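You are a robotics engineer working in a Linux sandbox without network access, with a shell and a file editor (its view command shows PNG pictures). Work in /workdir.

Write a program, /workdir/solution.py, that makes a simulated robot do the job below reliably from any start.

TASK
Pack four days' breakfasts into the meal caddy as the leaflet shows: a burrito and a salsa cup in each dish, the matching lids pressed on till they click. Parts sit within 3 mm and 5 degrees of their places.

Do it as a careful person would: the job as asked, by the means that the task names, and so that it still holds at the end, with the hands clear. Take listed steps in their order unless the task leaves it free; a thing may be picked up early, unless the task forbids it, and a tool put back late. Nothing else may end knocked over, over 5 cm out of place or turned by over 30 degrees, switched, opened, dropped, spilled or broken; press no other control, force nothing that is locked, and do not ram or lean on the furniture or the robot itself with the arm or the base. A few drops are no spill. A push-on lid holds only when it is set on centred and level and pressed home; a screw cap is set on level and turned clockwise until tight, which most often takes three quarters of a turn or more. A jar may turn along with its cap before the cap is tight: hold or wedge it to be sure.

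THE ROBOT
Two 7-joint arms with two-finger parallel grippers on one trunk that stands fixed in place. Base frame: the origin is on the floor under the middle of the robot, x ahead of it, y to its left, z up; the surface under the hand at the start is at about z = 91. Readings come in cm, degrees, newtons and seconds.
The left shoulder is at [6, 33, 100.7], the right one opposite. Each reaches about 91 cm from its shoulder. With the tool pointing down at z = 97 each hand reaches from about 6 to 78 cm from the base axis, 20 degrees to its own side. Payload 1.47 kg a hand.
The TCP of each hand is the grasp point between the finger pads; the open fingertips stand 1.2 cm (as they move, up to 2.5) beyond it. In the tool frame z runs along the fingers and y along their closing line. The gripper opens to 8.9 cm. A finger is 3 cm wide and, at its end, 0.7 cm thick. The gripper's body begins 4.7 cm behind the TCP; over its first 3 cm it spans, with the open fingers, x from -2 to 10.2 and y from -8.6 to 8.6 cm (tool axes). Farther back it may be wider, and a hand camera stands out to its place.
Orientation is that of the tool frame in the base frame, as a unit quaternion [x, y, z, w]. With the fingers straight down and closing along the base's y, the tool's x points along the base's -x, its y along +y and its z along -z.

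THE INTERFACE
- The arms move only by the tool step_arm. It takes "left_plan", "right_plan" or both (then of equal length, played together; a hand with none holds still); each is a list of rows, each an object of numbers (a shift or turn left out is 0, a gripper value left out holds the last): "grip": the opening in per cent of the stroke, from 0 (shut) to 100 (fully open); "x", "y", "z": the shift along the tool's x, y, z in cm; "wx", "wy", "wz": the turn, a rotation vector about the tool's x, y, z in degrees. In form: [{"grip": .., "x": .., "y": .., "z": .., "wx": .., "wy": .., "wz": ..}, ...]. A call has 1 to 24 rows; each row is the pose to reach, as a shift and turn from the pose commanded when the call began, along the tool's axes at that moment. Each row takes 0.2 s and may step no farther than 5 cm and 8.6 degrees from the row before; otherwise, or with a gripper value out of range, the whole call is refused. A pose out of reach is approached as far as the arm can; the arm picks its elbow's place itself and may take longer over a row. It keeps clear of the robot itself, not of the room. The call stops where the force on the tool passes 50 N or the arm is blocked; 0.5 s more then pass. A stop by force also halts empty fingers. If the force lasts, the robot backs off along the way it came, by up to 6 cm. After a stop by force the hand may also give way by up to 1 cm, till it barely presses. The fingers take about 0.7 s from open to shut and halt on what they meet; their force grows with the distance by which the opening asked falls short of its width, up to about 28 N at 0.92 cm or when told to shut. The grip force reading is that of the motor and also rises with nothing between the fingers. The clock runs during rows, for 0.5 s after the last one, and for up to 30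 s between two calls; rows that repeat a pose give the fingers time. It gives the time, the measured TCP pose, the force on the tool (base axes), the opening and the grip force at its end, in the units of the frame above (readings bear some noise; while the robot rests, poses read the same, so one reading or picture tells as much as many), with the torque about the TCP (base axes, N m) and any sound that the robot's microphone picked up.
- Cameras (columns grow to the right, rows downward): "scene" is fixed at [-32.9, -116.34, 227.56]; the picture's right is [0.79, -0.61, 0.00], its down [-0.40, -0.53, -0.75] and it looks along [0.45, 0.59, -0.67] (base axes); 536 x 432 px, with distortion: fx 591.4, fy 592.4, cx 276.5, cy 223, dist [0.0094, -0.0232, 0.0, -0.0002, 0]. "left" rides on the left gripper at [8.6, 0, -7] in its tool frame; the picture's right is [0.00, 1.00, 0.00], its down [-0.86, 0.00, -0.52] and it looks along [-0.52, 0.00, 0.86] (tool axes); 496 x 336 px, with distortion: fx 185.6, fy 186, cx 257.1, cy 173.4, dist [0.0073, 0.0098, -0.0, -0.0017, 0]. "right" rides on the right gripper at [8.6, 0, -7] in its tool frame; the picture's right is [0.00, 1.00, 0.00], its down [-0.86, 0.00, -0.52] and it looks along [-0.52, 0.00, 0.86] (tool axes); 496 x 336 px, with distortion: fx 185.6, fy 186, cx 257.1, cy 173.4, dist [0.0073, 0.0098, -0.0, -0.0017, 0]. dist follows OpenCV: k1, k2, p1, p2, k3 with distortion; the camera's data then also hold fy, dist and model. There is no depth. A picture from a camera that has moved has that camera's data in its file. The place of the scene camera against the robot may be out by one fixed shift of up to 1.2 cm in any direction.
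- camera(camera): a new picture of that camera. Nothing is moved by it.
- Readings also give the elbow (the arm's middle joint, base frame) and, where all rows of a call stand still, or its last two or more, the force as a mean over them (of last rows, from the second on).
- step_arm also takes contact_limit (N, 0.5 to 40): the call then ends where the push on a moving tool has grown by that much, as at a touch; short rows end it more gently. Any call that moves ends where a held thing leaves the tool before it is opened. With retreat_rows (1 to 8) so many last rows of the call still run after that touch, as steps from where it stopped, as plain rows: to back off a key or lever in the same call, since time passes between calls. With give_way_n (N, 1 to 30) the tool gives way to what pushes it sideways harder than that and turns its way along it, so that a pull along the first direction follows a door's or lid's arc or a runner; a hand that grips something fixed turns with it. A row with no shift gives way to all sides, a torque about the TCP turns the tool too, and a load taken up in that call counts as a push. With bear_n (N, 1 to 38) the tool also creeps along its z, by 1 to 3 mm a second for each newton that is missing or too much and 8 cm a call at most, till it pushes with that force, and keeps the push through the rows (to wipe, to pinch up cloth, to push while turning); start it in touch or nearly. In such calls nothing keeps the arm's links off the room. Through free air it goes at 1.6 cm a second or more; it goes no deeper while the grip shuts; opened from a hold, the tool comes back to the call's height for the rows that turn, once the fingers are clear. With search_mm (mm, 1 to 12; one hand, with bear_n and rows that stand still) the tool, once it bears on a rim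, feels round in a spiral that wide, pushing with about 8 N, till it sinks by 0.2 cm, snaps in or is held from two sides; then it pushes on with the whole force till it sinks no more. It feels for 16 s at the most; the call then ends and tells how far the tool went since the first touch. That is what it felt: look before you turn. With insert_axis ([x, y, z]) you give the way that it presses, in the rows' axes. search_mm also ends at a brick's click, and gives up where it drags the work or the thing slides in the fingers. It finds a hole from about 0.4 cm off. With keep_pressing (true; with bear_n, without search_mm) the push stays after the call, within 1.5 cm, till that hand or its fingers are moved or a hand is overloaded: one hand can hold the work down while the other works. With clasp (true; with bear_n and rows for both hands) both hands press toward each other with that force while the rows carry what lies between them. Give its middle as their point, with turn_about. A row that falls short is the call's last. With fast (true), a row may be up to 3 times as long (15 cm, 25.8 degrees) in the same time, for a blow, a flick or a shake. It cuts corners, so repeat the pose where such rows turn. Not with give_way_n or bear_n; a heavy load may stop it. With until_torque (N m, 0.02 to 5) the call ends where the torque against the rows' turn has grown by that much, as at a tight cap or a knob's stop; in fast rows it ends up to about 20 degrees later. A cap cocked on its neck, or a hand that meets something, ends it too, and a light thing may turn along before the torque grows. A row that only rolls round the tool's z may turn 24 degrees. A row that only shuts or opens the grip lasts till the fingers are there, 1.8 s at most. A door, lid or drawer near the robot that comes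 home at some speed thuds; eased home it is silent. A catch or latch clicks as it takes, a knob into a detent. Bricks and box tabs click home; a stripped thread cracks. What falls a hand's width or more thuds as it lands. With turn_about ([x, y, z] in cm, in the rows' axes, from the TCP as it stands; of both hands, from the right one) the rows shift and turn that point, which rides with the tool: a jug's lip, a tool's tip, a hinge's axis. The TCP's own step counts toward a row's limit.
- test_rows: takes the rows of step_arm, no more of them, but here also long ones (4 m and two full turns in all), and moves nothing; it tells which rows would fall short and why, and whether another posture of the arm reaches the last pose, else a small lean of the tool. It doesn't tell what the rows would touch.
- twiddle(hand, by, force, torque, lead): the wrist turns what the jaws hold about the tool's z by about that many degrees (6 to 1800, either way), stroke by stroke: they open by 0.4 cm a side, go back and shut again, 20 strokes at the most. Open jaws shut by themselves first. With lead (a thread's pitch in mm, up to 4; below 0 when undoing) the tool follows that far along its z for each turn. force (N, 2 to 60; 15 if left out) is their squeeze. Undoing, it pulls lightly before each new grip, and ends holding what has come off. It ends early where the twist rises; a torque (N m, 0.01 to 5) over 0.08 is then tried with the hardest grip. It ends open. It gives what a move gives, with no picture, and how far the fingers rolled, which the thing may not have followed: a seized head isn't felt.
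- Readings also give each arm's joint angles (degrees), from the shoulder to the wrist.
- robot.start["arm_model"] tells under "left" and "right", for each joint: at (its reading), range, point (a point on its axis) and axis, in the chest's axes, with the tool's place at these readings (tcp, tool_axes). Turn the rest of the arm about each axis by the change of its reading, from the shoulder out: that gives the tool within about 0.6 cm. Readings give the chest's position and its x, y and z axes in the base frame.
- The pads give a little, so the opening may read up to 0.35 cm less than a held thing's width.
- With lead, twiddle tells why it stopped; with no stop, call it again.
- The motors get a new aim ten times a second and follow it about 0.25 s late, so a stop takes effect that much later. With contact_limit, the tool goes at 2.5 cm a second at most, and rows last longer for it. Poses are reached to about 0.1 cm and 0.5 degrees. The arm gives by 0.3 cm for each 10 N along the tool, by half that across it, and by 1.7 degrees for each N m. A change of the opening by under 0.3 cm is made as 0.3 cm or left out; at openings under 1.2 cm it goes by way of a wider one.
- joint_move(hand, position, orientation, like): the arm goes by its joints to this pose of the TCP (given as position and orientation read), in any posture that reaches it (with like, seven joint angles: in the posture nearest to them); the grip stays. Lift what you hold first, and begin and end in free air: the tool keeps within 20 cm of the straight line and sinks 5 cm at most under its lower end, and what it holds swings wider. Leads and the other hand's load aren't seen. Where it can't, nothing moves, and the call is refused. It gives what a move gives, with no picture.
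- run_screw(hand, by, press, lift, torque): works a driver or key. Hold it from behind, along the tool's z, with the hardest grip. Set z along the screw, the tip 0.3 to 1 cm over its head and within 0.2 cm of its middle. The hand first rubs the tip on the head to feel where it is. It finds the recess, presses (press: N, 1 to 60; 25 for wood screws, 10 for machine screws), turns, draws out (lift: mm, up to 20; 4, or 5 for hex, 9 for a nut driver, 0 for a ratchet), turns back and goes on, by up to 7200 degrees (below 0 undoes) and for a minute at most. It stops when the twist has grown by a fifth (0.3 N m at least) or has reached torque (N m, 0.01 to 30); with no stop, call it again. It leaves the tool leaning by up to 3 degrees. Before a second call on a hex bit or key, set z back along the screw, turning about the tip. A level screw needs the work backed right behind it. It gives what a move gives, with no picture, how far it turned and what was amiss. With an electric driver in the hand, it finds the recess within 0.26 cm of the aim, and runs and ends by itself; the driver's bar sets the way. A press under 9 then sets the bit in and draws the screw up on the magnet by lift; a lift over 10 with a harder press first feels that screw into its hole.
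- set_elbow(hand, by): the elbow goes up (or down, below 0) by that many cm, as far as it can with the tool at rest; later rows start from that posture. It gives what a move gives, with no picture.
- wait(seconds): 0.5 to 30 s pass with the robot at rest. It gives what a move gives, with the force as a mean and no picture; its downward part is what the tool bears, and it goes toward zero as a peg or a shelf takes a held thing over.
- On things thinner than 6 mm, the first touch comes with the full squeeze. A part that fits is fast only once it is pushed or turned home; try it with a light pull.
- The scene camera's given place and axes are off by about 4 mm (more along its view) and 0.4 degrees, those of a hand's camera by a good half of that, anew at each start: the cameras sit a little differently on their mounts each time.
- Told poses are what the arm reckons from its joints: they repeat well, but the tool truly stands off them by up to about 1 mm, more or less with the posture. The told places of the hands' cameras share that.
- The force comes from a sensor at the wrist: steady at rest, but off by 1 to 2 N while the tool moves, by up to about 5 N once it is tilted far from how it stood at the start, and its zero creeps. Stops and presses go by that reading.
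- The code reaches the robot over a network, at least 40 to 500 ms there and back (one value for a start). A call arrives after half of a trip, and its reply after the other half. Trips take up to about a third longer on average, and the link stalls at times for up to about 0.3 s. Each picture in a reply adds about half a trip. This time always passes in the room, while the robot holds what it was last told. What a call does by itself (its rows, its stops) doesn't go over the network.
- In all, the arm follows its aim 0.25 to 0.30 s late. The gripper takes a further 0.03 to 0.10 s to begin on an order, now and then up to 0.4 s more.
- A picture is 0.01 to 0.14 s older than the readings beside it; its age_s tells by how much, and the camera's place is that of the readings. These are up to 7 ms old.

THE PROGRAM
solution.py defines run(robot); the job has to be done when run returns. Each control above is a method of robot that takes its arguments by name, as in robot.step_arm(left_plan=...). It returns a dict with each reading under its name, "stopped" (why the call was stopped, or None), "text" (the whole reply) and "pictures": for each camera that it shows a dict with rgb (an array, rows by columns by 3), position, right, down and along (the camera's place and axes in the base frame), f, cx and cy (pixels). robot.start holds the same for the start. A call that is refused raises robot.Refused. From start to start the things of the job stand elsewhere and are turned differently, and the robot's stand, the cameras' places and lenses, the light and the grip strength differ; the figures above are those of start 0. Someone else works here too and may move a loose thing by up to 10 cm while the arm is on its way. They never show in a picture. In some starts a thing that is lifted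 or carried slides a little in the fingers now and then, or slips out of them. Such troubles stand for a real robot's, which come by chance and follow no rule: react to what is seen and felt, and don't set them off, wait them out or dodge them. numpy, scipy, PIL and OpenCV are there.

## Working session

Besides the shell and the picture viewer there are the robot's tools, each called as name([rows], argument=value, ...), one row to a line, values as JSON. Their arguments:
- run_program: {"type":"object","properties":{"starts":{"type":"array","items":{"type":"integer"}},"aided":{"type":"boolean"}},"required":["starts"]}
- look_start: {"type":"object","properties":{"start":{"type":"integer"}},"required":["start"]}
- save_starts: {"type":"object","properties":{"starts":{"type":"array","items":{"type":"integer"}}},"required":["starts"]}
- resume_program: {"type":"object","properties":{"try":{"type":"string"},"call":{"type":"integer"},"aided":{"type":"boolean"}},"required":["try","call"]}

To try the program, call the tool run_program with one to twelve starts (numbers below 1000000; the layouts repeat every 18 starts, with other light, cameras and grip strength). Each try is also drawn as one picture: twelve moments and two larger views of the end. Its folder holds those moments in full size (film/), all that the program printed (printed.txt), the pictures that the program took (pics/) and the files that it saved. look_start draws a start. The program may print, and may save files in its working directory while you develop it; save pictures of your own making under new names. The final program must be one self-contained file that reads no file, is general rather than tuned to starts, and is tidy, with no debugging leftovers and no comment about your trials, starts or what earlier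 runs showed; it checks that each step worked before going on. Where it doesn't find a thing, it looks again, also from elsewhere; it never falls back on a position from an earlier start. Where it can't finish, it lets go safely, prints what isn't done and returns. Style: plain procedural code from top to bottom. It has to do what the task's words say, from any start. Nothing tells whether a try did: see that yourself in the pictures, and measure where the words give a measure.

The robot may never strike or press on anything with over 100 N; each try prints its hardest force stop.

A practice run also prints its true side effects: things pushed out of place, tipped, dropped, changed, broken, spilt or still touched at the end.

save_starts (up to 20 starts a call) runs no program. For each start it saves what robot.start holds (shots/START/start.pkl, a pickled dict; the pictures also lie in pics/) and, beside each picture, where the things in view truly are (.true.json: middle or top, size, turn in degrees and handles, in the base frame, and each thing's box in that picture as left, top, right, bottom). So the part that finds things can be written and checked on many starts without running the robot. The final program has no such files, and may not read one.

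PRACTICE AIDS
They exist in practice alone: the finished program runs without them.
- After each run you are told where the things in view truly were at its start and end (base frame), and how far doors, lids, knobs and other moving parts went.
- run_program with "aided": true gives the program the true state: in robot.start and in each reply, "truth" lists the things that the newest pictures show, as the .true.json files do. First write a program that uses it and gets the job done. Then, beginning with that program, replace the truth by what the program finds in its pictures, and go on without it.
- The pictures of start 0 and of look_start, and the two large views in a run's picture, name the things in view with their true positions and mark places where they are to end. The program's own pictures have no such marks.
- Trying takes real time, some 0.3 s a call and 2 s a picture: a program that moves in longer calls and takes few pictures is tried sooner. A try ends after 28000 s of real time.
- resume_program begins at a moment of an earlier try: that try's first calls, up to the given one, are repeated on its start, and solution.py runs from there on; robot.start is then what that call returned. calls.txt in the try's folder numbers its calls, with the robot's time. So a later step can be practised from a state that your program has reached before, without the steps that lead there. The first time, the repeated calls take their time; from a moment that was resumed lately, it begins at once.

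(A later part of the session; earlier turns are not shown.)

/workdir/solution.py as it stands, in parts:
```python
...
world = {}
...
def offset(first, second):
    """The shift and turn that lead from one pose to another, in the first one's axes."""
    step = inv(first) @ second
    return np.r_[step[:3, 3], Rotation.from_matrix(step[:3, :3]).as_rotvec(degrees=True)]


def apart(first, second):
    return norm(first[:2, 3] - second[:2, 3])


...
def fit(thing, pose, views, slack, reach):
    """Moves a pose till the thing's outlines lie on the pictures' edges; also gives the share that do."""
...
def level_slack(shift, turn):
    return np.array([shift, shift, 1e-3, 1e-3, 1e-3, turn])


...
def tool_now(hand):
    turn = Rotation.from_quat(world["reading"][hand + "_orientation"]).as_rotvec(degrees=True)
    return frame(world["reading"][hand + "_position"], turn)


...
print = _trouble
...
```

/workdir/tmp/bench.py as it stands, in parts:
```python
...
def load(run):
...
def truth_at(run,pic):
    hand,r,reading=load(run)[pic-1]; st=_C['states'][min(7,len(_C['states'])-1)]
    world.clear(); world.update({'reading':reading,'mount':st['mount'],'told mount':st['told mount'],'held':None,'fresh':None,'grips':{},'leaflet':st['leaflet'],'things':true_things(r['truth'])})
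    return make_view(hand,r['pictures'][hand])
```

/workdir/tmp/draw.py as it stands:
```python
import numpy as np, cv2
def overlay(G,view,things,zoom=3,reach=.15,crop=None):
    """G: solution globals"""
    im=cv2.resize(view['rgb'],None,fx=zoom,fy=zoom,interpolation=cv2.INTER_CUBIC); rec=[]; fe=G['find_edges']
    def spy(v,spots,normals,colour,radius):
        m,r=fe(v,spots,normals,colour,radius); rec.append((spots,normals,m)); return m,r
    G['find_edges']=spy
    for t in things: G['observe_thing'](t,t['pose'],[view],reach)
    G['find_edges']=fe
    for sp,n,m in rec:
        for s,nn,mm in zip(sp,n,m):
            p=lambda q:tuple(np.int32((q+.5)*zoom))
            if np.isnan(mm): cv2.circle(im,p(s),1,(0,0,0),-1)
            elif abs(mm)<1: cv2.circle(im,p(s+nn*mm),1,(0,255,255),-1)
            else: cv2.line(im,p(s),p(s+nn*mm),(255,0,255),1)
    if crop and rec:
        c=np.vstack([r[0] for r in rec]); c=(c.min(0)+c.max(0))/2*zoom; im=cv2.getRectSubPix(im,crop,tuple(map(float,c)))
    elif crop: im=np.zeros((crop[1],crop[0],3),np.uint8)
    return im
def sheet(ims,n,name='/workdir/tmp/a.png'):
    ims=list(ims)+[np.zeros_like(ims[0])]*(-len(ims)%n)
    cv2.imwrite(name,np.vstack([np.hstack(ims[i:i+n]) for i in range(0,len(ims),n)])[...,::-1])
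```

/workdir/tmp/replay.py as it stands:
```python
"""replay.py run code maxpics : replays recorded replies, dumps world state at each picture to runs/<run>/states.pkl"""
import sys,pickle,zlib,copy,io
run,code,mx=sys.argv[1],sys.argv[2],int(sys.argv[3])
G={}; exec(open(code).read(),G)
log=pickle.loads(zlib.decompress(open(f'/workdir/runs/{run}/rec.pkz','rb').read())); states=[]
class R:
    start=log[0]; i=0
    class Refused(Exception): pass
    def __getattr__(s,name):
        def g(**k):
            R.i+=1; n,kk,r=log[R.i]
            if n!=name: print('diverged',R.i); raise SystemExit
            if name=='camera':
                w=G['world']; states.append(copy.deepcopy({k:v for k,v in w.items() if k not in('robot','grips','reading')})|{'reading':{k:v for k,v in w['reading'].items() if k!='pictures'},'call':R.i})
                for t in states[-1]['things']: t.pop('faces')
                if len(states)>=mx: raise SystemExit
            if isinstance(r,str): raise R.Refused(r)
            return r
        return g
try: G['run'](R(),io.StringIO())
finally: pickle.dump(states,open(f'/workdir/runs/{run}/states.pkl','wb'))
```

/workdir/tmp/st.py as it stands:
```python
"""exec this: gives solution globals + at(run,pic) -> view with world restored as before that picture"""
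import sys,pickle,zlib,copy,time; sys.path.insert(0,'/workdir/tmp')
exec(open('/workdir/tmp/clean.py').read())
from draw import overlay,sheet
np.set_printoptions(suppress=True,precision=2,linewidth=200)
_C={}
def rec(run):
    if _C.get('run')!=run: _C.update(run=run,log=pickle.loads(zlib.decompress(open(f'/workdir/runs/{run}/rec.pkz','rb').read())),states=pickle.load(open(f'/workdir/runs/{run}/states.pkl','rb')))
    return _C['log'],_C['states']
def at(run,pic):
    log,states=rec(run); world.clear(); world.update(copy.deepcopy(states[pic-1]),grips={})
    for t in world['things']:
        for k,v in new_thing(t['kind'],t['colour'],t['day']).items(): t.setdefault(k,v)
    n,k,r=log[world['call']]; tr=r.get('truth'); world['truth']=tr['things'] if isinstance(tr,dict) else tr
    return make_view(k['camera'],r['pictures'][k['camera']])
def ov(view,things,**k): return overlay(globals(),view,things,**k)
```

run_program(starts=[0,20,29,22], aided=true)

```text
start 0: the program ran to its end; ended at 644 s after 393 calls; force stops 0; side effects: none; picture: runs/010_start0/film.png
truly, at the start (base frame, cm): meal caddy middle [43.2, 4.0, 93.2], turned -88.0 degrees; red burrito dish middle [58.7, 44.3, 92.1], turned -89.0 degrees; yellow burrito dish middle [57.8, 29.1, 92.1], turned -95.0 degrees; green burrito dish middle [66.4, 56.6, 92.1], turned 90.0 degrees; blue burrito dish middle [58.0, 37.2, 92.1], turned -90.0 degrees; chilled burrito middle [37.3, 56.6, 93.2], turned 6.0 degrees; chilled burrito middle [37.7, 49.3, 93.2], turned 2.0 degrees; chilled burrito middle [38.2, 42.0, 93.2], turned 5.0 degrees; chilled burrito middle [38.7, 34.7, 93.2], turned 3.0 degrees; red salsa cup middle [33.3, -28.4, 92.7], turned -171.0 degrees; green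 salsa cup middle [32.9, -36.9, 92.7], turned -164.0 degrees; red salsa cup middle [37.9, -52.3, 92.7], turned 163.0 degrees; green salsa cup middle [39.9, -20.0, 92.7], turned 151.0 degrees; red dome lid middle [49.9, -31.9, 92.7], turned -84.0 degrees; yellow dome lid middle [59.1, -51.2, 92.7], turned -89.0 degrees; green dome lid middle [62.3, -22.9, 92.7], turned -91.0 degrees
truly, at the end (base frame, cm): meal caddy middle [43.2, 4.0, 93.2], turned -88.0 degrees; red burrito dish middle [43.9, 16.9, 93.3], turned -88.0 degrees; yellow burrito dish middle [44.0, 8.3, 93.3], turned -88.0 degrees; green burrito dish middle [44.5, -0.3, 93.3], turned -88.0 degrees; blue burrito dish middle [44.7, -8.9, 93.3], turned -88.0 degrees; chilled burrito middle [41.9, -9.0, 94.4], turned 1.0 degrees; chilled burrito middle [41.8, -0.5, 94.4], turned 2.0 degrees; chilled burrito middle [41.3, 16.8, 94.4], turned 3.0 degrees; chilled burrito middle [41.3, 8.2, 94.4], turned 1.0 degrees; red salsa cup middle [51.0, -0.1, 94.3], turned -155.0 degrees; green salsa cup middle [51.3, -8.8, 94.3], turned -115.0 degrees; red salsa cup middle [50.3, 16.9, 94.3], turned -136.0 degrees; green salsa cup middle [50.5, 8.4, 94.3], turned -177.0 degrees; red dome lid middle [43.9, 16.9, 95.5], turned -89.0 degrees; yellow dome lid middle [44.0, 8.3, 95.5], turned -88.0 degrees; green dome lid middle [44.5, -0.3, 95.5], turned -88.0 degrees
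All four breakfasts are packed and their lids clicked.

start 20: the program ran to its end; ended at 631 s after 436 calls; force stops 0; side effects: none; picture: runs/010_start20/film.png
truly, at the start (base frame, cm): meal caddy middle [61.2, -7.2, 93.2], turned -80.0 degrees; red burrito dish middle [70.8, 51.7, 92.1], turned -99.0 degrees; yellow burrito dish middle [66.1, 20.3, 92.1], turned -90.0 degrees; green burrito dish middle [76.4, 39.5, 92.1], turned 77.0 degrees; blue burrito dish middle [70.8, 29.3, 92.1], turned -96.0 degrees; chilled burrito middle [45.7, 46.0, 93.2], turned 2.0 degrees; chilled burrito middle [45.8, 38.7, 93.2], turned -2.0 degrees; chilled burrito middle [45.8, 31.4, 93.2], turned 1.0 degrees; chilled burrito middle [45.8, 24.1, 93.2], turned -1.0 degrees; red salsa cup middle [52.6, -34.4, 92.7], turned 23.0 degrees; green salsa cup middle [42.6, -36.2, 92.7], turned -57.0 degrees; red salsa cup middle [51.5, -44.1, 92.7], turned -177.0 degrees; green salsa cup middle [40.3, -55.1, 92.7], turned -32.0 degrees; red dome lid middle [67.2, -41.5, 92.7], turned -93.0 degrees; yellow dome lid middle [57.1, -63.2, 92.7], turned -97.0 degrees; green dome lid middle [68.3, -33.3, 92.7], turned -89.0 degrees
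truly, at the end (base frame, cm): meal caddy middle [61.2, -7.2, 93.2], turned -80.0 degrees; red burrito dish middle [60.0, 5.6, 93.3], turned -80.0 degrees; yellow burrito dish middle [61.5, -2.7, 93.3], turned -80.0 degrees; green burrito dish middle [63.0, -11.2, 93.3], turned -80.0 degrees; blue burrito dish middle [64.5, -19.6, 93.3], turned -80.0 degrees; chilled burrito middle [58.8, -3.4, 94.4], turned 10.0 degrees; chilled burrito middle [60.3, -11.9, 94.4], turned 10.0 degrees; chilled burrito middle [57.2, 5.1, 94.4], turned 9.0 degrees; chilled burrito middle [61.9, -20.2, 94.4], turned 10.0 degrees; red salsa cup middle [69.3, -9.9, 94.3], turned 51.0 degrees; green salsa cup middle [67.7, -1.4, 94.3], turned -31.0 degrees; red salsa cup middle [66.2, 6.8, 94.3], turned -125.0 degrees; green salsa cup middle [70.9, -18.4, 94.3], turned 5.0 degrees; red dome lid middle [60.0, 5.6, 95.6], turned -80.0 degrees; yellow dome lid middle [61.5, -2.7, 95.6], turned -80.0 degrees; green dome lid middle [62.9, -11.2, 95.6], turned -80.0 degrees
MON lid: it slipped out of the fingers
All four breakfasts are packed and their lids clicked.

start 29: the program ran to its end; ended at 536 s after 348 calls; force stops 0; side effects: none; picture: runs/010_start29/film.png
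truly, at the start (base frame, cm): meal caddy middle [56.3, 2.5, 93.2], turned -98.0 degrees; red burrito dish middle [76.6, 45.8, 92.1], turned 81.0 degrees; yellow burrito dish middle [63.5, 28.8, 92.1], turned -89.0 degrees; green burrito dish middle [71.7, 64.0, 92.1], turned -148.0 degrees; blue burrito dish middle [63.0, 36.8, 92.1], turned -89.0 degrees; chilled burrito middle [44.1, 57.7, 93.2], turned 0.0 degrees; chilled burrito middle [43.9, 50.4, 93.2], turned -4.0 degrees; chilled burrito middle [43.6, 43.1, 93.2], turned -1.0 degrees; chilled burrito middle [43.4, 35.8, 93.2], turned -3.0 degrees; red salsa cup middle [42.1, -24.1, 92.7], turned 133.0 degrees; green salsa cup middle [46.7, -33.3, 92.7], turned -56.0 degrees; red salsa cup middle [37.0, -42.6, 92.7], turned 67.0 degrees; green salsa cup middle [38.5, -32.5, 92.7], turned -109.0 degrees; red dome lid middle [74.7, -31.9, 92.7], turned -91.0 degrees; yellow dome lid middle [70.9, -52.4, 92.7], turned 80.0 degrees; green dome lid middle [61.4, -23.5, 92.7], turned -88.0 degrees
truly, at the end (base frame, cm): meal caddy middle [56.3, 2.5, 93.2], turned -98.0 degrees; red burrito dish middle [59.0, 15.2, 93.3], turned -98.0 degrees; yellow burrito dish middle [57.9, 6.6, 93.3], turned -98.0 degrees; green burrito dish middle [56.6, -1.8, 93.3], turned -98.0 degrees; blue burrito dish middle [55.6, -10.4, 93.3], turned -98.0 degrees; chilled burrito middle [55.2, 7.0, 94.4], turned -8.0 degrees; chilled burrito middle [56.4, 15.6, 94.4], turned -8.0 degrees; chilled burrito middle [53.9, -1.5, 94.4], turned -6.0 degrees; chilled burrito middle [52.9, -9.9, 94.4], turned -7.0 degrees; red salsa cup middle [65.4, 14.4, 94.3], turned 170.0 degrees; green salsa cup middle [64.1, 5.8, 94.3], turned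 -19.0 degrees; red salsa cup middle [63.0, -2.5, 94.3], turned 102.0 degrees; green salsa cup middle [61.9, -11.1, 94.3], turned -86.0 degrees; red dome lid middle [59.0, 15.1, 95.6], turned -98.0 degrees; yellow dome lid middle [57.9, 6.6, 95.5], turned -98.0 degrees; green dome lid middle [56.6, -1.8, 95.6], turned -98.0 degrees
WED dish: it slipped out of the fingers
All four breakfasts are packed and their lids clicked.

start 22: the program ran to its end; ended at 667 s after 427 calls; force stops 0; side effects: none; picture: runs/010_start22/film.png
truly, at the start (base frame, cm): meal caddy middle [54.5, 9.7, 93.2], turned -175.0 degrees; red burrito dish middle [67.2, 50.3, 92.1], turned -88.0 degrees; yellow burrito dish middle [65.3, 29.6, 92.1], turned -98.0 degrees; green burrito dish middle [66.1, 64.0, 92.1], turned 60.0 degrees; blue burrito dish middle [67.7, 40.9, 92.1], turned -94.0 degrees; chilled burrito middle [46.8, 54.8, 93.2], turned 0.0 degrees; chilled burrito middle [46.6, 47.5, 93.2], turned -4.0 degrees; chilled burrito middle [46.4, 40.2, 93.2], turned -1.0 degrees; chilled burrito middle [46.2, 32.9, 93.2], turned -3.0 degrees; red salsa cup middle [49.7, -22.1, 92.7], turned 177.0 degrees; green salsa cup middle [45.6, -29.0, 92.7], turned -56.0 degrees; red salsa cup middle [45.9, -51.2, 92.7], turned -104.0 degrees; green salsa cup middle [53.5, -31.0, 92.7], turned -80.0 degrees; red dome lid middle [73.4, -26.3, 92.7], turned -95.0 degrees; yellow dome lid middle [61.5, -45.5, 92.7], turned -103.0 degrees; green dome lid middle [64.5, -15.7, 92.7], turned -88.0 degrees
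truly, at the end (base frame, cm): meal caddy middle [54.5, 9.7, 93.2], turned -175.0 degrees; red burrito dish middle [67.4, 10.0, 93.3], turned -175.0 degrees; yellow burrito dish middle [58.9, 9.1, 93.3], turned -175.0 degrees; green burrito dish middle [50.3, 8.3, 93.3], turned -174.0 degrees; blue burrito dish middle [41.8, 7.5, 93.3], turned -175.0 degrees; chilled burrito middle [67.2, 12.6, 94.4], turned -85.0 degrees; chilled burrito middle [58.7, 11.7, 94.4], turned -85.0 degrees; chilled burrito middle [41.6, 10.2, 94.4], turned -84.0 degrees; chilled burrito middle [50.1, 11.0, 94.4], turned -83.0 degrees; red salsa cup middle [51.1, 1.9, 94.3], turned -131.0 degrees; green salsa cup middle [42.3, 1.3, 94.3], turned 10.0 degrees; red salsa cup middle [68.0, 3.7, 94.3], turned -38.0 degrees; green salsa cup middle [59.6, 2.6, 94.3], turned -15.0 degrees; red dome lid middle [67.4, 10.0, 95.6], turned -175.0 degrees; yellow dome lid middle [58.9, 9.1, 95.5], turned -175.0 degrees; green dome lid middle [50.3, 8.3, 95.5], turned -174.0 degrees
All four breakfasts are packed and their lids clicked.
```

```bash
cd /workdir; cp -r src tmp/src010; ls runs/010_start0 runs/010_start0/film; cat runs/010_start0/printed.txt | head -5; tmp/lg 010_start0 0 999 "pic\|gap [5-8]\|fingers\|follow\| find .*True" | cut -c1-140 | head -150
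```

```text
runs/010_start0:
calls.txt
film
film.png
out.txt
pics
printed.txt
rec.pkz
solution.py

runs/010_start0/film:
00_0s.png
01_36s.png
02_68s.png
03_95s.png
04_126s.png
05_162s.png
06_216s.png
07_271s.png
08_336s.png
09_418s.png
10_548s.png
11_644s.png
All four breakfasts are packed and their lids clicked.
 17.4 leaflet [68. 1.8] [-.16 .03 -.18 .05 .09 0 ] [.1 .22 .04 .04 -.07 .19]
 30.2 PLAN TUE dish try 1 left cost .2 take (57.84 29.13 2.84 y175.4 t0.0) put (43.95 8.27 4.04 y-178.2 t0.0) 
 36.8 gap 4.90 -> 5.40 12.5 N
 41.1 held e [-.08 -.03 -.01] dyaw .7 tilt 1
 47.8 lower .01 touch [.03 -.03 -.01 .11 .01 -.16]
 51.7 put TUE dish [-.03 .08 0 .05] .96 e [.05 .07 0 ] dyaw .0 tilt 0
 51.7 PLAN WED dish try 1 left cost 1.5 take (66.15 56.64 3.06 y179.8 t10.0) put (44.50 -.25 4.26 y2.0 t10.0) 
 61.3 gap 4.90 -> 5.40 12.3 N
 68.5 held SLID [-.02 -1.02 0 ] e [.12 .11 -.07] dyaw .1 tilt 0
 70.0 held e [.11 .09 -.06] dyaw .1 tilt 0
 76.2 lower .3 touch [-.04 .04 -.31 -.07 .23 .05]
 78.4 held SLID [-.06 .05 -2. ] e [.13 .05 .03] dyaw -.1 tilt 2
 85.1 lower -.0 touch [-.08 -.08 -.01 -.36 -.2 -.08]
 88.7 put WED dish [.06 .08 0 -.13] .95 e [.06 .03 0 ] dyaw -.1 tilt 0
 88.7 UNREACHABLE left hand would fall short: row 5, 6 (row 5: joint 7 at its end (1 is at the shoulder); short by 10.0 cm and 113.0 degrees
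 96.8 PLAN MON dish try 1 left cost 5.6 take (58.44 44.35 3.06 y-178.7 t10.0) put (43.43 16.96 4.26 y-178.0 t10.0) 
 105.1 gap 4.90 -> 5.40 12.0 N
 109.0 held e [.02 .12 .01] dyaw 1.0 tilt 0
 115.8 lower -.01 touch [.05 -.03 .02 -.04 0 .12]
 119.8 put MON dish [-.04 .13 0 -.5 ] .61 e [.04 .05 0 ] dyaw .5 tilt 0
 119.8 PLAN THU dish try 1 left cost .4 take (57.96 37.28 2.84 y-180.0 t0.0) put (44.60 -8.88 4.04 y-178.0 t0.0) 
 127.5 gap 4.90 -> 5.40 12.2 N
 132.3 held e [.17 .1 -.03] dyaw .3 tilt 1
 139.1 lower .0 touch [.02 -.01 0 -.12 0 -.15]
 142.5 put THU dish [-.01 .03 0 .12] .96 e [.03 .08 0 ] dyaw .1 tilt 0
 144.9 PLAN MON burrito try 1 left cost .2 take (38.23 41.95 3.90 y-175.1 t0.0) put (41.15 16.88 5.10 y-178.5 t0.0) 
 155.1 gap 4.07 -> 4.23 3.0 N
 159.7 held e [-.03 .11 .07] dyaw .3 tilt 0
 167.2 lower .05 free [.05 -.05 -.93 0 .45 .17]
 170.4 put MON burrito [.1 .08 0 -178.45] .92 e [-.08 -.09 0 ] dyaw -.0 tilt 0
 170.4 PLAN TUE burrito try 1 left cost .2 take (38.61 34.51 3.90 y-177.1 t0.0) put (41.35 8.21 5.10 y-178.1 t0.0) 
 177.8 gap 4.07 -> 4.23 3.6 N
 182.0 held e [0 .03 -.01] dyaw .6 tilt 0
 189.1 lower -.01 free [.02 -.06 -.88 0 -.01 -.06]
 192.2 put TUE burrito [.04 -.01 0 -179.67] .89 e [.06 -.1 0 ] dyaw .3 tilt 0
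 192.2 PLAN WED burrito try 1 left cost .5 take (37.72 49.29 3.90 y-177.9 t0.0) put (41.61 -.46 5.10 y-178.1 t0.0) 
 202.2 gap 4.07 -> 4.23 3.6 N
 208.0 held e [.04 .05 .04] dyaw .1 tilt 0
 215.7 lower .03 free [-.04 .05 -.87 .11 -.11 .07]
 219.5 put WED burrito [.16 -.07 0 -179.52] .92 e [-.04 -.05 0 ] dyaw .5 tilt 0
 219.5 PLAN THU burrito try 1 left cost .6 take (37.28 56.60 3.90 y-174.1 t0.0) put (41.92 -8.96 5.10 y-178.0 t0.0) 
 228.9 gap 4.07 -> 4.23 3.5 N
 235.3 held e [.05 .08 -.01] dyaw .2 tilt 1
 242.8 lower .02 free [-.08 -.06 -.84 .11 -.23 -.06]
 246.0 put THU burrito [.06 -.22 0 179.63] .68 e [-.1 -.08 0 ] dyaw .7 tilt 0
 248.5 PLAN TUE cup try 1 left cost .0 take (39.84 -20.01 4.54 y120.1 t0.0) put (50.45 8.55 6.14 y151.9 t0.0) 
 257.4 gap 4.13 -> 4.31 4.3 N
 261.6 held e [. .09 .08] dyaw .0 tilt 0
 269.4 lower .03 touch [.05 .01 -.03 .09 .17 -.06]
 273.1 put TUE cup [.05 .05 0 120.06] .97 e [. .02 .05] dyaw .0 tilt 0
 277.9 PLAN WED cup try 1 right cost .1 take (33.23 -28.43 4.54 y-166.0 t0.0) put (50.60 -.28 6.14 y-147.7 t0.0) 
 285.1 gap 4.13 -> 4.37 5.7 N
 289.4 held e [-.01 .04 0 ] dyaw .0 tilt 0
 297.3 lower .0 touch [.02 -.01 0 .13 -.08 -.09]
 301.0 put WED cup [.22 -.01 0 105.1 ] .97 e [-.06 -.19 .05] dyaw .0 tilt 0
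 301.0 PLAN WED cup try 2 right cost .1 take (50.64 -.49 6.14 y-148.1 t0.0) put (50.65 -.27 6.14 y-148.2 t0.0) 
 308.5 gap 4.13 -> 4.37 5.4 N
 311.6 held e [-.14 -.14 .02] dyaw .0 tilt 0
 319.2 lower -.02 free [.04 -.08 .02 0 0 .14]
 322.9 put WED cup [.02 .1 0 104.63] .97 e [-.05 -.21 .05] dyaw .0 tilt 0
 322.9 PLAN THU cup try 1 right cost .1 take (32.87 -37.11 4.54 y166.4 t0.0) put (50.91 -8.87 6.14 y-147.9 t0.0) 
 332.6 gap 4.13 -> 4.31 2.9 N
 336.4 held e [-.12 -.09 .02] dyaw .0 tilt 0
 344.1 lower .05 touch [.05 .04 -.05 .13 .03 -.33]
 347.9 put THU cup [.18 .14 0 135.17] .97 e [-.02 -.19 .05] dyaw .0 tilt 0
 347.9 PLAN THU cup try 2 right cost .1 take (51.08 -8.99 6.14 y-147.9 t0.0) put (50.93 -8.81 6.14 y-148.1 t0.0) 
 354.9 gap 4.13 -> 4.31 2.5 N
 358.0 held e [-.22 -.07 -.06] dyaw .0 tilt 0
 366.1 lower -.05 touch [.06 .02 .05 .12 .13 .03]
 369.9 put THU cup [.09 .19 0 134.68] .97 e [.01 -.19 .05] dyaw .0 tilt 0
 369.9 PLAN MON cup try 1 right cost .5 take (37.61 -52.23 4.76 y149.2 t10.0) put (49.86 16.71 6.36 y-148.9 t10.0) 
 379.8 gap 4.13 -> 4.31 3.0 N
 385.8 held e [-.04 .05 .07] dyaw .0 tilt 0
 393.4 lower .01 touch [-.01 -.05 -.01 -.31 .06 -.19]
 397.3 put MON cup [.22 .02 0 150.09] .96 e [-.1 -.22 .05] dyaw .0 tilt 0
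 399.7 PLAN THU lid try 1 right cost .2 take (62.31 -40.68 3.49 y179.8 t0.0) put (44.60 -9.40 6.37 y-177.3 t0.0) 
 410.3 gap 4.95 -> 5.24 6.6 N
 414.7 held 
 421.2 lower .03 touch [.07 -.03 -.03 -.11 .11 -.1 ]
 425.1 put THU lid [.09 .06 0 -.12] .95 
 426.6 HEARD snap
 432.4 press True
 432.4 PLAN MON lid try 1 right cost .4 take (49.55 -31.93 3.49 y-173.5 t0.0) put (43.78 16.76 6.37 y-178.8 t0.0) 
 442.7 gap 4.95 -> 5.29 6.7 N
 447.9 held e [-.09 -.06 0 ] dyaw -.6 tilt 1
 454.6 lower .02 touch [.02 -.01 -.02 .23 -.09 -.22]
 458.5 put MON lid [.09 .02 0 .3 ] .95 e [-.09 -.1 -.02] dyaw -.5 tilt 0
 473.5 press False
 478.4 PLAN MON lid try 2 left cost .3 take (43.81 16.70 6.37 y-178.5 t0.0) put (43.79 16.79 6.37 y-178.8 t0.0) 
 483.3 DOUBT TUE cup .51
 488.1 gap 4.95 -> 5.40 10.3 N
 490.9 held e [-.01 .01 -.09] dyaw .0 tilt 0
 496.6 lower .46 touch [.03 0 -.46 .11 .12 .12]
 498.8 held e [.01 .06 -.02] dyaw .0 tilt 0
 504.4 lower .51 touch [0 -.03 -.51 -.35 0 -.34]
 506.4 held e [-.05 .07 -.01] dyaw .1 tilt 0
 512.2 lower .47 touch [.08 0 -.47 -.12 .11 .12]
 514.5 held e [.01 .09 .01] dyaw .1 tilt 0
 520.3 lower .48 touch [.09 -.06 -.48 -.12 -.12 -.11]
 522.5 held e [-.02 .03 -.09] dyaw .3 tilt 0
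 528.1 lower .44 touch [-.02 .01 -.44 .34 0 -.1 ]
 530.3 held e [-.05 .09 -.01] dyaw .3 tilt 0
 537.1 lower .0 touch [.02 -.03 0 -.01 .34 -.11]
 541.1 put MON lid [-.11 .05 0 .09] .94 e [.04 0 -.02] dyaw .2 tilt 0
 543.2 HEARD snap
 549.2 press True
 552.8 PLAN TUE lid try 1 right cost .4 take (58.97 -51.32 3.49 y-179.3 t0.0) put (44.08 7.93 6.37 y-177.7 t0.0) 
 568.1 gap 4.95 -> 5.29 6.5 N
 574.5 held e [-.01 -.01 .06] dyaw -.2 tilt 0
 580.8 lower .53 touch [-.01 0 -.53 -.35 .22 -.1 ]
 582.8 held e [-.03 -.01 -.03] dyaw .3 tilt 1
 589.5 lower .01 touch [.01 -.07 -.01 .23 -.11 -.21]
 593.6 put TUE lid [.08 -.02 0 -.2 ] .94 e [-.06 -.12 -.02] dyaw -.5 tilt 0
 595.7 HEARD snap
 601.6 press True
 601.6 PLAN WED lid try 1 right cost .7 take (62.00 -22.98 3.71 y178.9 t10.0) put (43.94 -.75 6.59 y-177.4 t10.0) 
 610.8 gap 4.95 -> 5.24 7.0 N
 617.0 held SLID [-.07 .02 -1.08] e [-.25 -.12 .03] dyaw -.3 tilt 0
 624.1 lower .1 touch [-.02 -.08 -.11 -.15 .07 -.14]
 628.0 put WED lid [.1 0 0 -.03] .95 e [-.12 -.18 -.02] dyaw -.3 tilt 0
 629.9 HEARD snap
 636.0 press True
 644.1 TROUBLE All four breakfasts are packed and their lids clicked.
```

View /workdir/runs/010_start20/film.png

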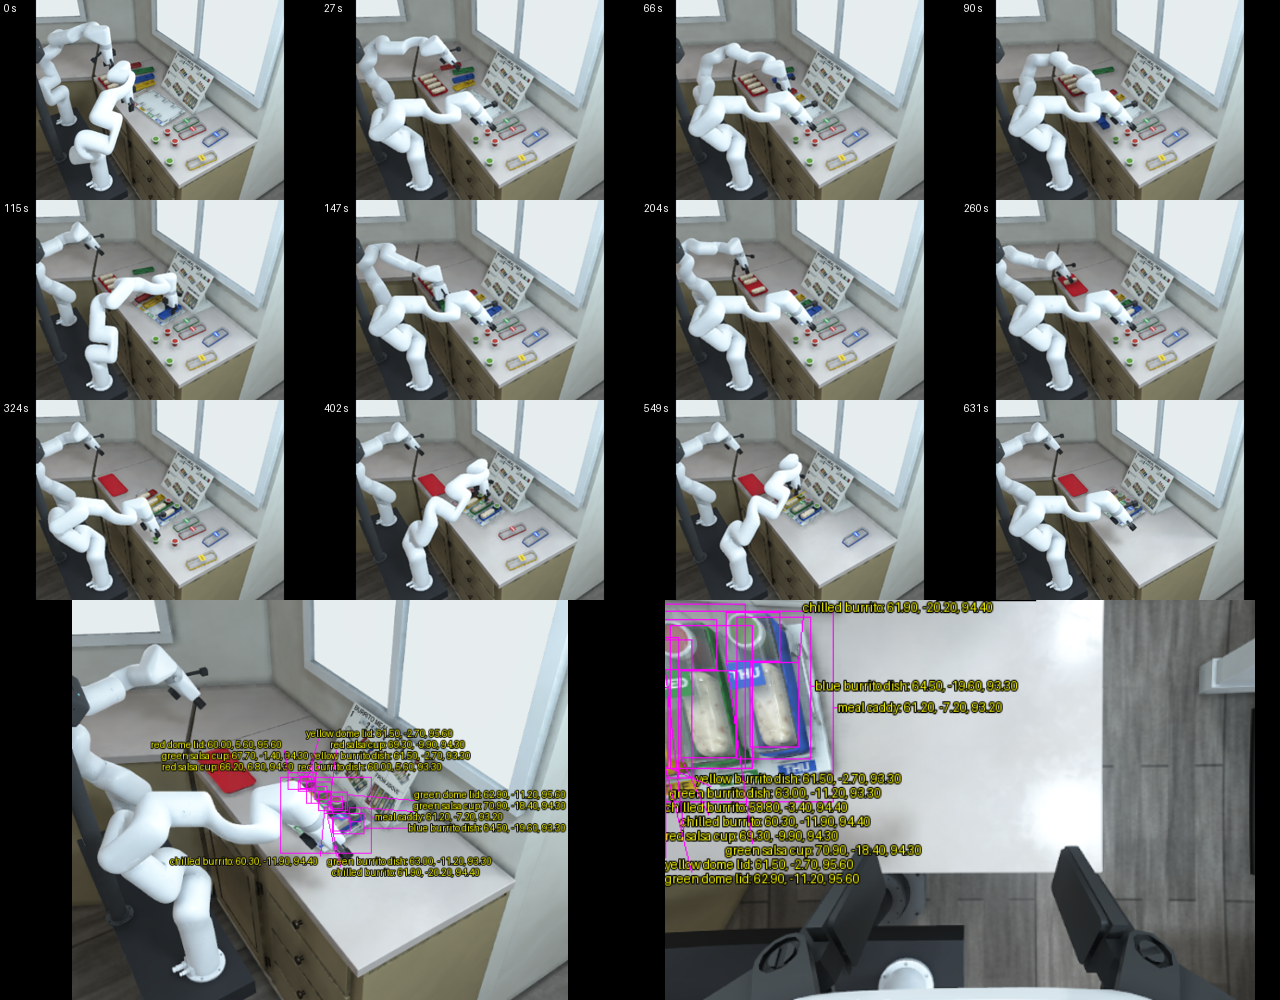

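```bash
cd /workdir && (python3 tmp/replay.py 010_start0 runs/010_start0/solution.py 999 >/dev/null & python3 tmp/replay.py 010_start20 runs/010_start20/solution.py 999 >/dev/null; wait;  python3 tmp/replay.py 010_start22 runs/010_start0/solution.py 999 >/dev/null & python3 tmp/replay.py 010_start29 runs/010_start20/solution.py 999 >/dev/null; wait); cat > tmp/t3.py <<'E'
exec(open('/workdir/tmp/st.py').read()); exec(open('/workdir/tmp/bench.py').read())
run='010_start0'; cams=load(run)
for pic in range(7,len(cams)+1):
    hand,r,reading=cams[pic-1]
    if not 270<reading['time_s']<492: continue
    v=truth_at(run,pic); d=v['tool'][:3,3]-tool_now(hand)[:3,3]; out=[]
    for t in world['things']:
        if t['kind'] in('dish','cup','lid') and apart(t['pose'],v['tool'])<7.5 and t['pose'][2,3]<94.5:
            p,s=fit(t,t['pose'],[v],level_slack(.3,2),.5)
            if s>.5: out.append('%s %s %.2f'%(t['kind'],p[:2,3]-t['pose'][:2,3],s))
    print(pic,'%.0f'%reading['time_s'],hand[0],'gap %.1f'%v['gap'],'age',v['age_s'],'moved',d,'%.2f'%norm(offset(v['tool'],tool_now(hand))[3:]),*out)
E
python3 tmp/t3.py | sed -e 's/  */ /g'
```

```text
46 273 l gap 8.9 age 0.023 moved [ 0.03 -0.03 -0.02] 0.09 dish [0.04 0.07] 0.74 dish [0.06 0.06] 0.93 cup [0. 0.02] 0.97
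47 280 r gap 6.0 age 0.041 moved [ 0.02 -0.19 0.04] 0.16 cup [-0.06 -0.17] 0.95
48 285 r gap 4.4 age 0.02 moved [-0.05 -0.14 -0.01] 0.15 cup [-0.09 -0.18] 0.96
49 289 r gap 4.4 age 0.024 moved [-0.02 -0.18 -0.01] 0.08 dish [-0.05 -0.19] 0.86 dish [-0.09 -0.15] 0.78
50 301 r gap 8.9 age 0.02 moved [-0.03 -0.1 -0.01] 0.06 dish [-0.05 -0.17] 0.90 dish [-0.09 -0.17] 0.63 cup [-0.06 -0.19] 0.97
51 304 r gap 6.0 age 0.03 moved [-0.03 -0.16 -0.02] 0.11 dish [-0.26 -0.17] 0.72 cup [-0.08 -0.19] 0.95
52 308 r gap 4.4 age 0.042 moved [-0.01 -0.15 -0.03] 0.12 dish [-0.08 -0.22] 0.63 cup [-0.04 -0.21] 0.96
53 312 r gap 4.4 age 0.046 moved [-0.02 -0.1 -0.08] 0.16 dish [-0.07 -0.17] 0.86 dish [-0.11 -0.11] 0.76
54 323 r gap 8.9 age 0.035 moved [-0.02 -0.15 0.01] 0.16 dish [-0.05 -0.19] 0.93 dish [-0.09 -0.22] 0.70 cup [-0.05 -0.2 ] 0.97
55 327 r gap 6.0 age 0.025 moved [-0.07 -0.12 0.01] 0.11 cup [-0.07 -0.12] 0.95
56 333 r gap 4.3 age 0.023 moved [-0.07 -0.15 0.03] 0.09 cup [-0.13 -0.15] 0.96
57 336 r gap 4.3 age 0.019 moved [-0.03 -0.15 0.01] 0.15 dish [-0.08 -0.13] 0.89
58 348 r gap 8.9 age 0.021 moved [-0.01 -0.1 -0.02] 0.14 dish [-0.06 -0.12] 0.90 cup [-0.02 -0.19] 0.97
59 350 r gap 6.0 age 0.05 moved [-0.04 -0.18 -0.04] 0.09 dish [-0.25 -0.17] 0.70 cup [-0.05 -0.17] 0.95
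60 355 r gap 4.3 age 0.029 moved [-0.02 -0.11 -0.02] 0.10 dish [-0.16 -0.18] 0.66 cup [-0.04 -0.14] 0.96
61 358 r gap 4.3 age 0.026 moved [-0.01 -0.15 0.01] 0.02 dish [-0.09 -0.12] 0.88
62 370 r gap 8.9 age 0.026 moved [-0.09 -0.11 -0.02] 0.13 dish [-0.07 -0.12] 0.90 cup [ 0.01 -0.19] 0.97
63 374 r gap 6.0 age 0.034 moved [-0.12 -0.11 0.02] 0.10 cup [-0.11 -0.06] 0.95
64 380 r gap 4.3 age 0.051 moved [-0.13 -0.11 -0.01] 0.08 cup [-0.17 -0.08] 0.96
65 386 r gap 4.3 age 0.046 moved [-0.06 -0.15 0.01] 0.12 dish [-0.02 -0.14] 0.89 dish [-0.02 -0.26] 0.68
66 397 r gap 8.9 age 0.028 moved [ 0.01 -0.21 -0.06] 0.14 dish [-0.02 -0.14] 0.83 dish [-0.02 -0.25] 0.61 cup [-0.1 -0.22] 0.96
67 400 r gap 8.9 age 0.031 moved [-0.04 -0.15 -0.04] 0.19 dish [ 0.01 -0.14] 0.91 dish [-0.05 -0.13] 0.81
68 402 r gap 8.9 age 0.025 moved [-0.07 -0.1 0.01] 0.13 dish [-0.12 -0.12] 0.93 cup [-0.04 -0.19] 0.97
69 406 r gap 7.0 age 0.046 moved [-0.09 -0.25 -0.09] 0.27
70 410 r gap 5.2 age 0.051 moved [-0.07 -0.16 -0.01] 0.15
71 415 r gap 5.2 age 0.029 moved [-0.05 -0.09 0.01] 0.09 dish [-0.12 -0.11] 0.82 cup [-0.04 -0.18] 0.75
72 425 r gap 8.9 age 0.022 moved [-0.07 -0.13 0.01] 0.16 cup [-0.1 -0.16] 0.97
73 435 r gap 8.9 age 0.022 moved [-0.04 -0.12 -0.02] 0.13 dish [-0.01 -0.11] 0.86 cup [-0.1 -0.2] 0.97
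74 438 r gap 7.0 age 0.044 moved [-0.08 -0.18 -0.01] 0.29 lid [-0.05 -0.17] 0.95
75 443 r gap 5.3 age 0.046 moved [-0.08 -0.14 -0.02] 0.05 lid [-0.16 -0.17] 0.95
76 448 r gap 5.3 age 0.042 moved [-0.08 -0.13 0. ] 0.09
77 458 r gap 8.9 age 0.019 moved [-0.08 -0.13 -0.01] 0.13 lid [-0.09 -0.1 ] 0.95
78 481 l gap 8.8 age 0.039 moved [0.08 0.05 0. ] 0.17 lid [-0.01 0.02] 0.94
79 483 l gap 7.0 age 0.038 moved [ 0.04 -0.02 -0.02] 0.10 lid [-0.02 0.02] 0.94
80 488 l gap 5.4 age 0.053 moved [ 0.07 -0.03 0. ] 0.09 lid [ 0.01 -0.02] 0.95
81 491 l gap 5.4 age 0.054 moved [ 0.02 -0.05 -0. ] 0.06
```

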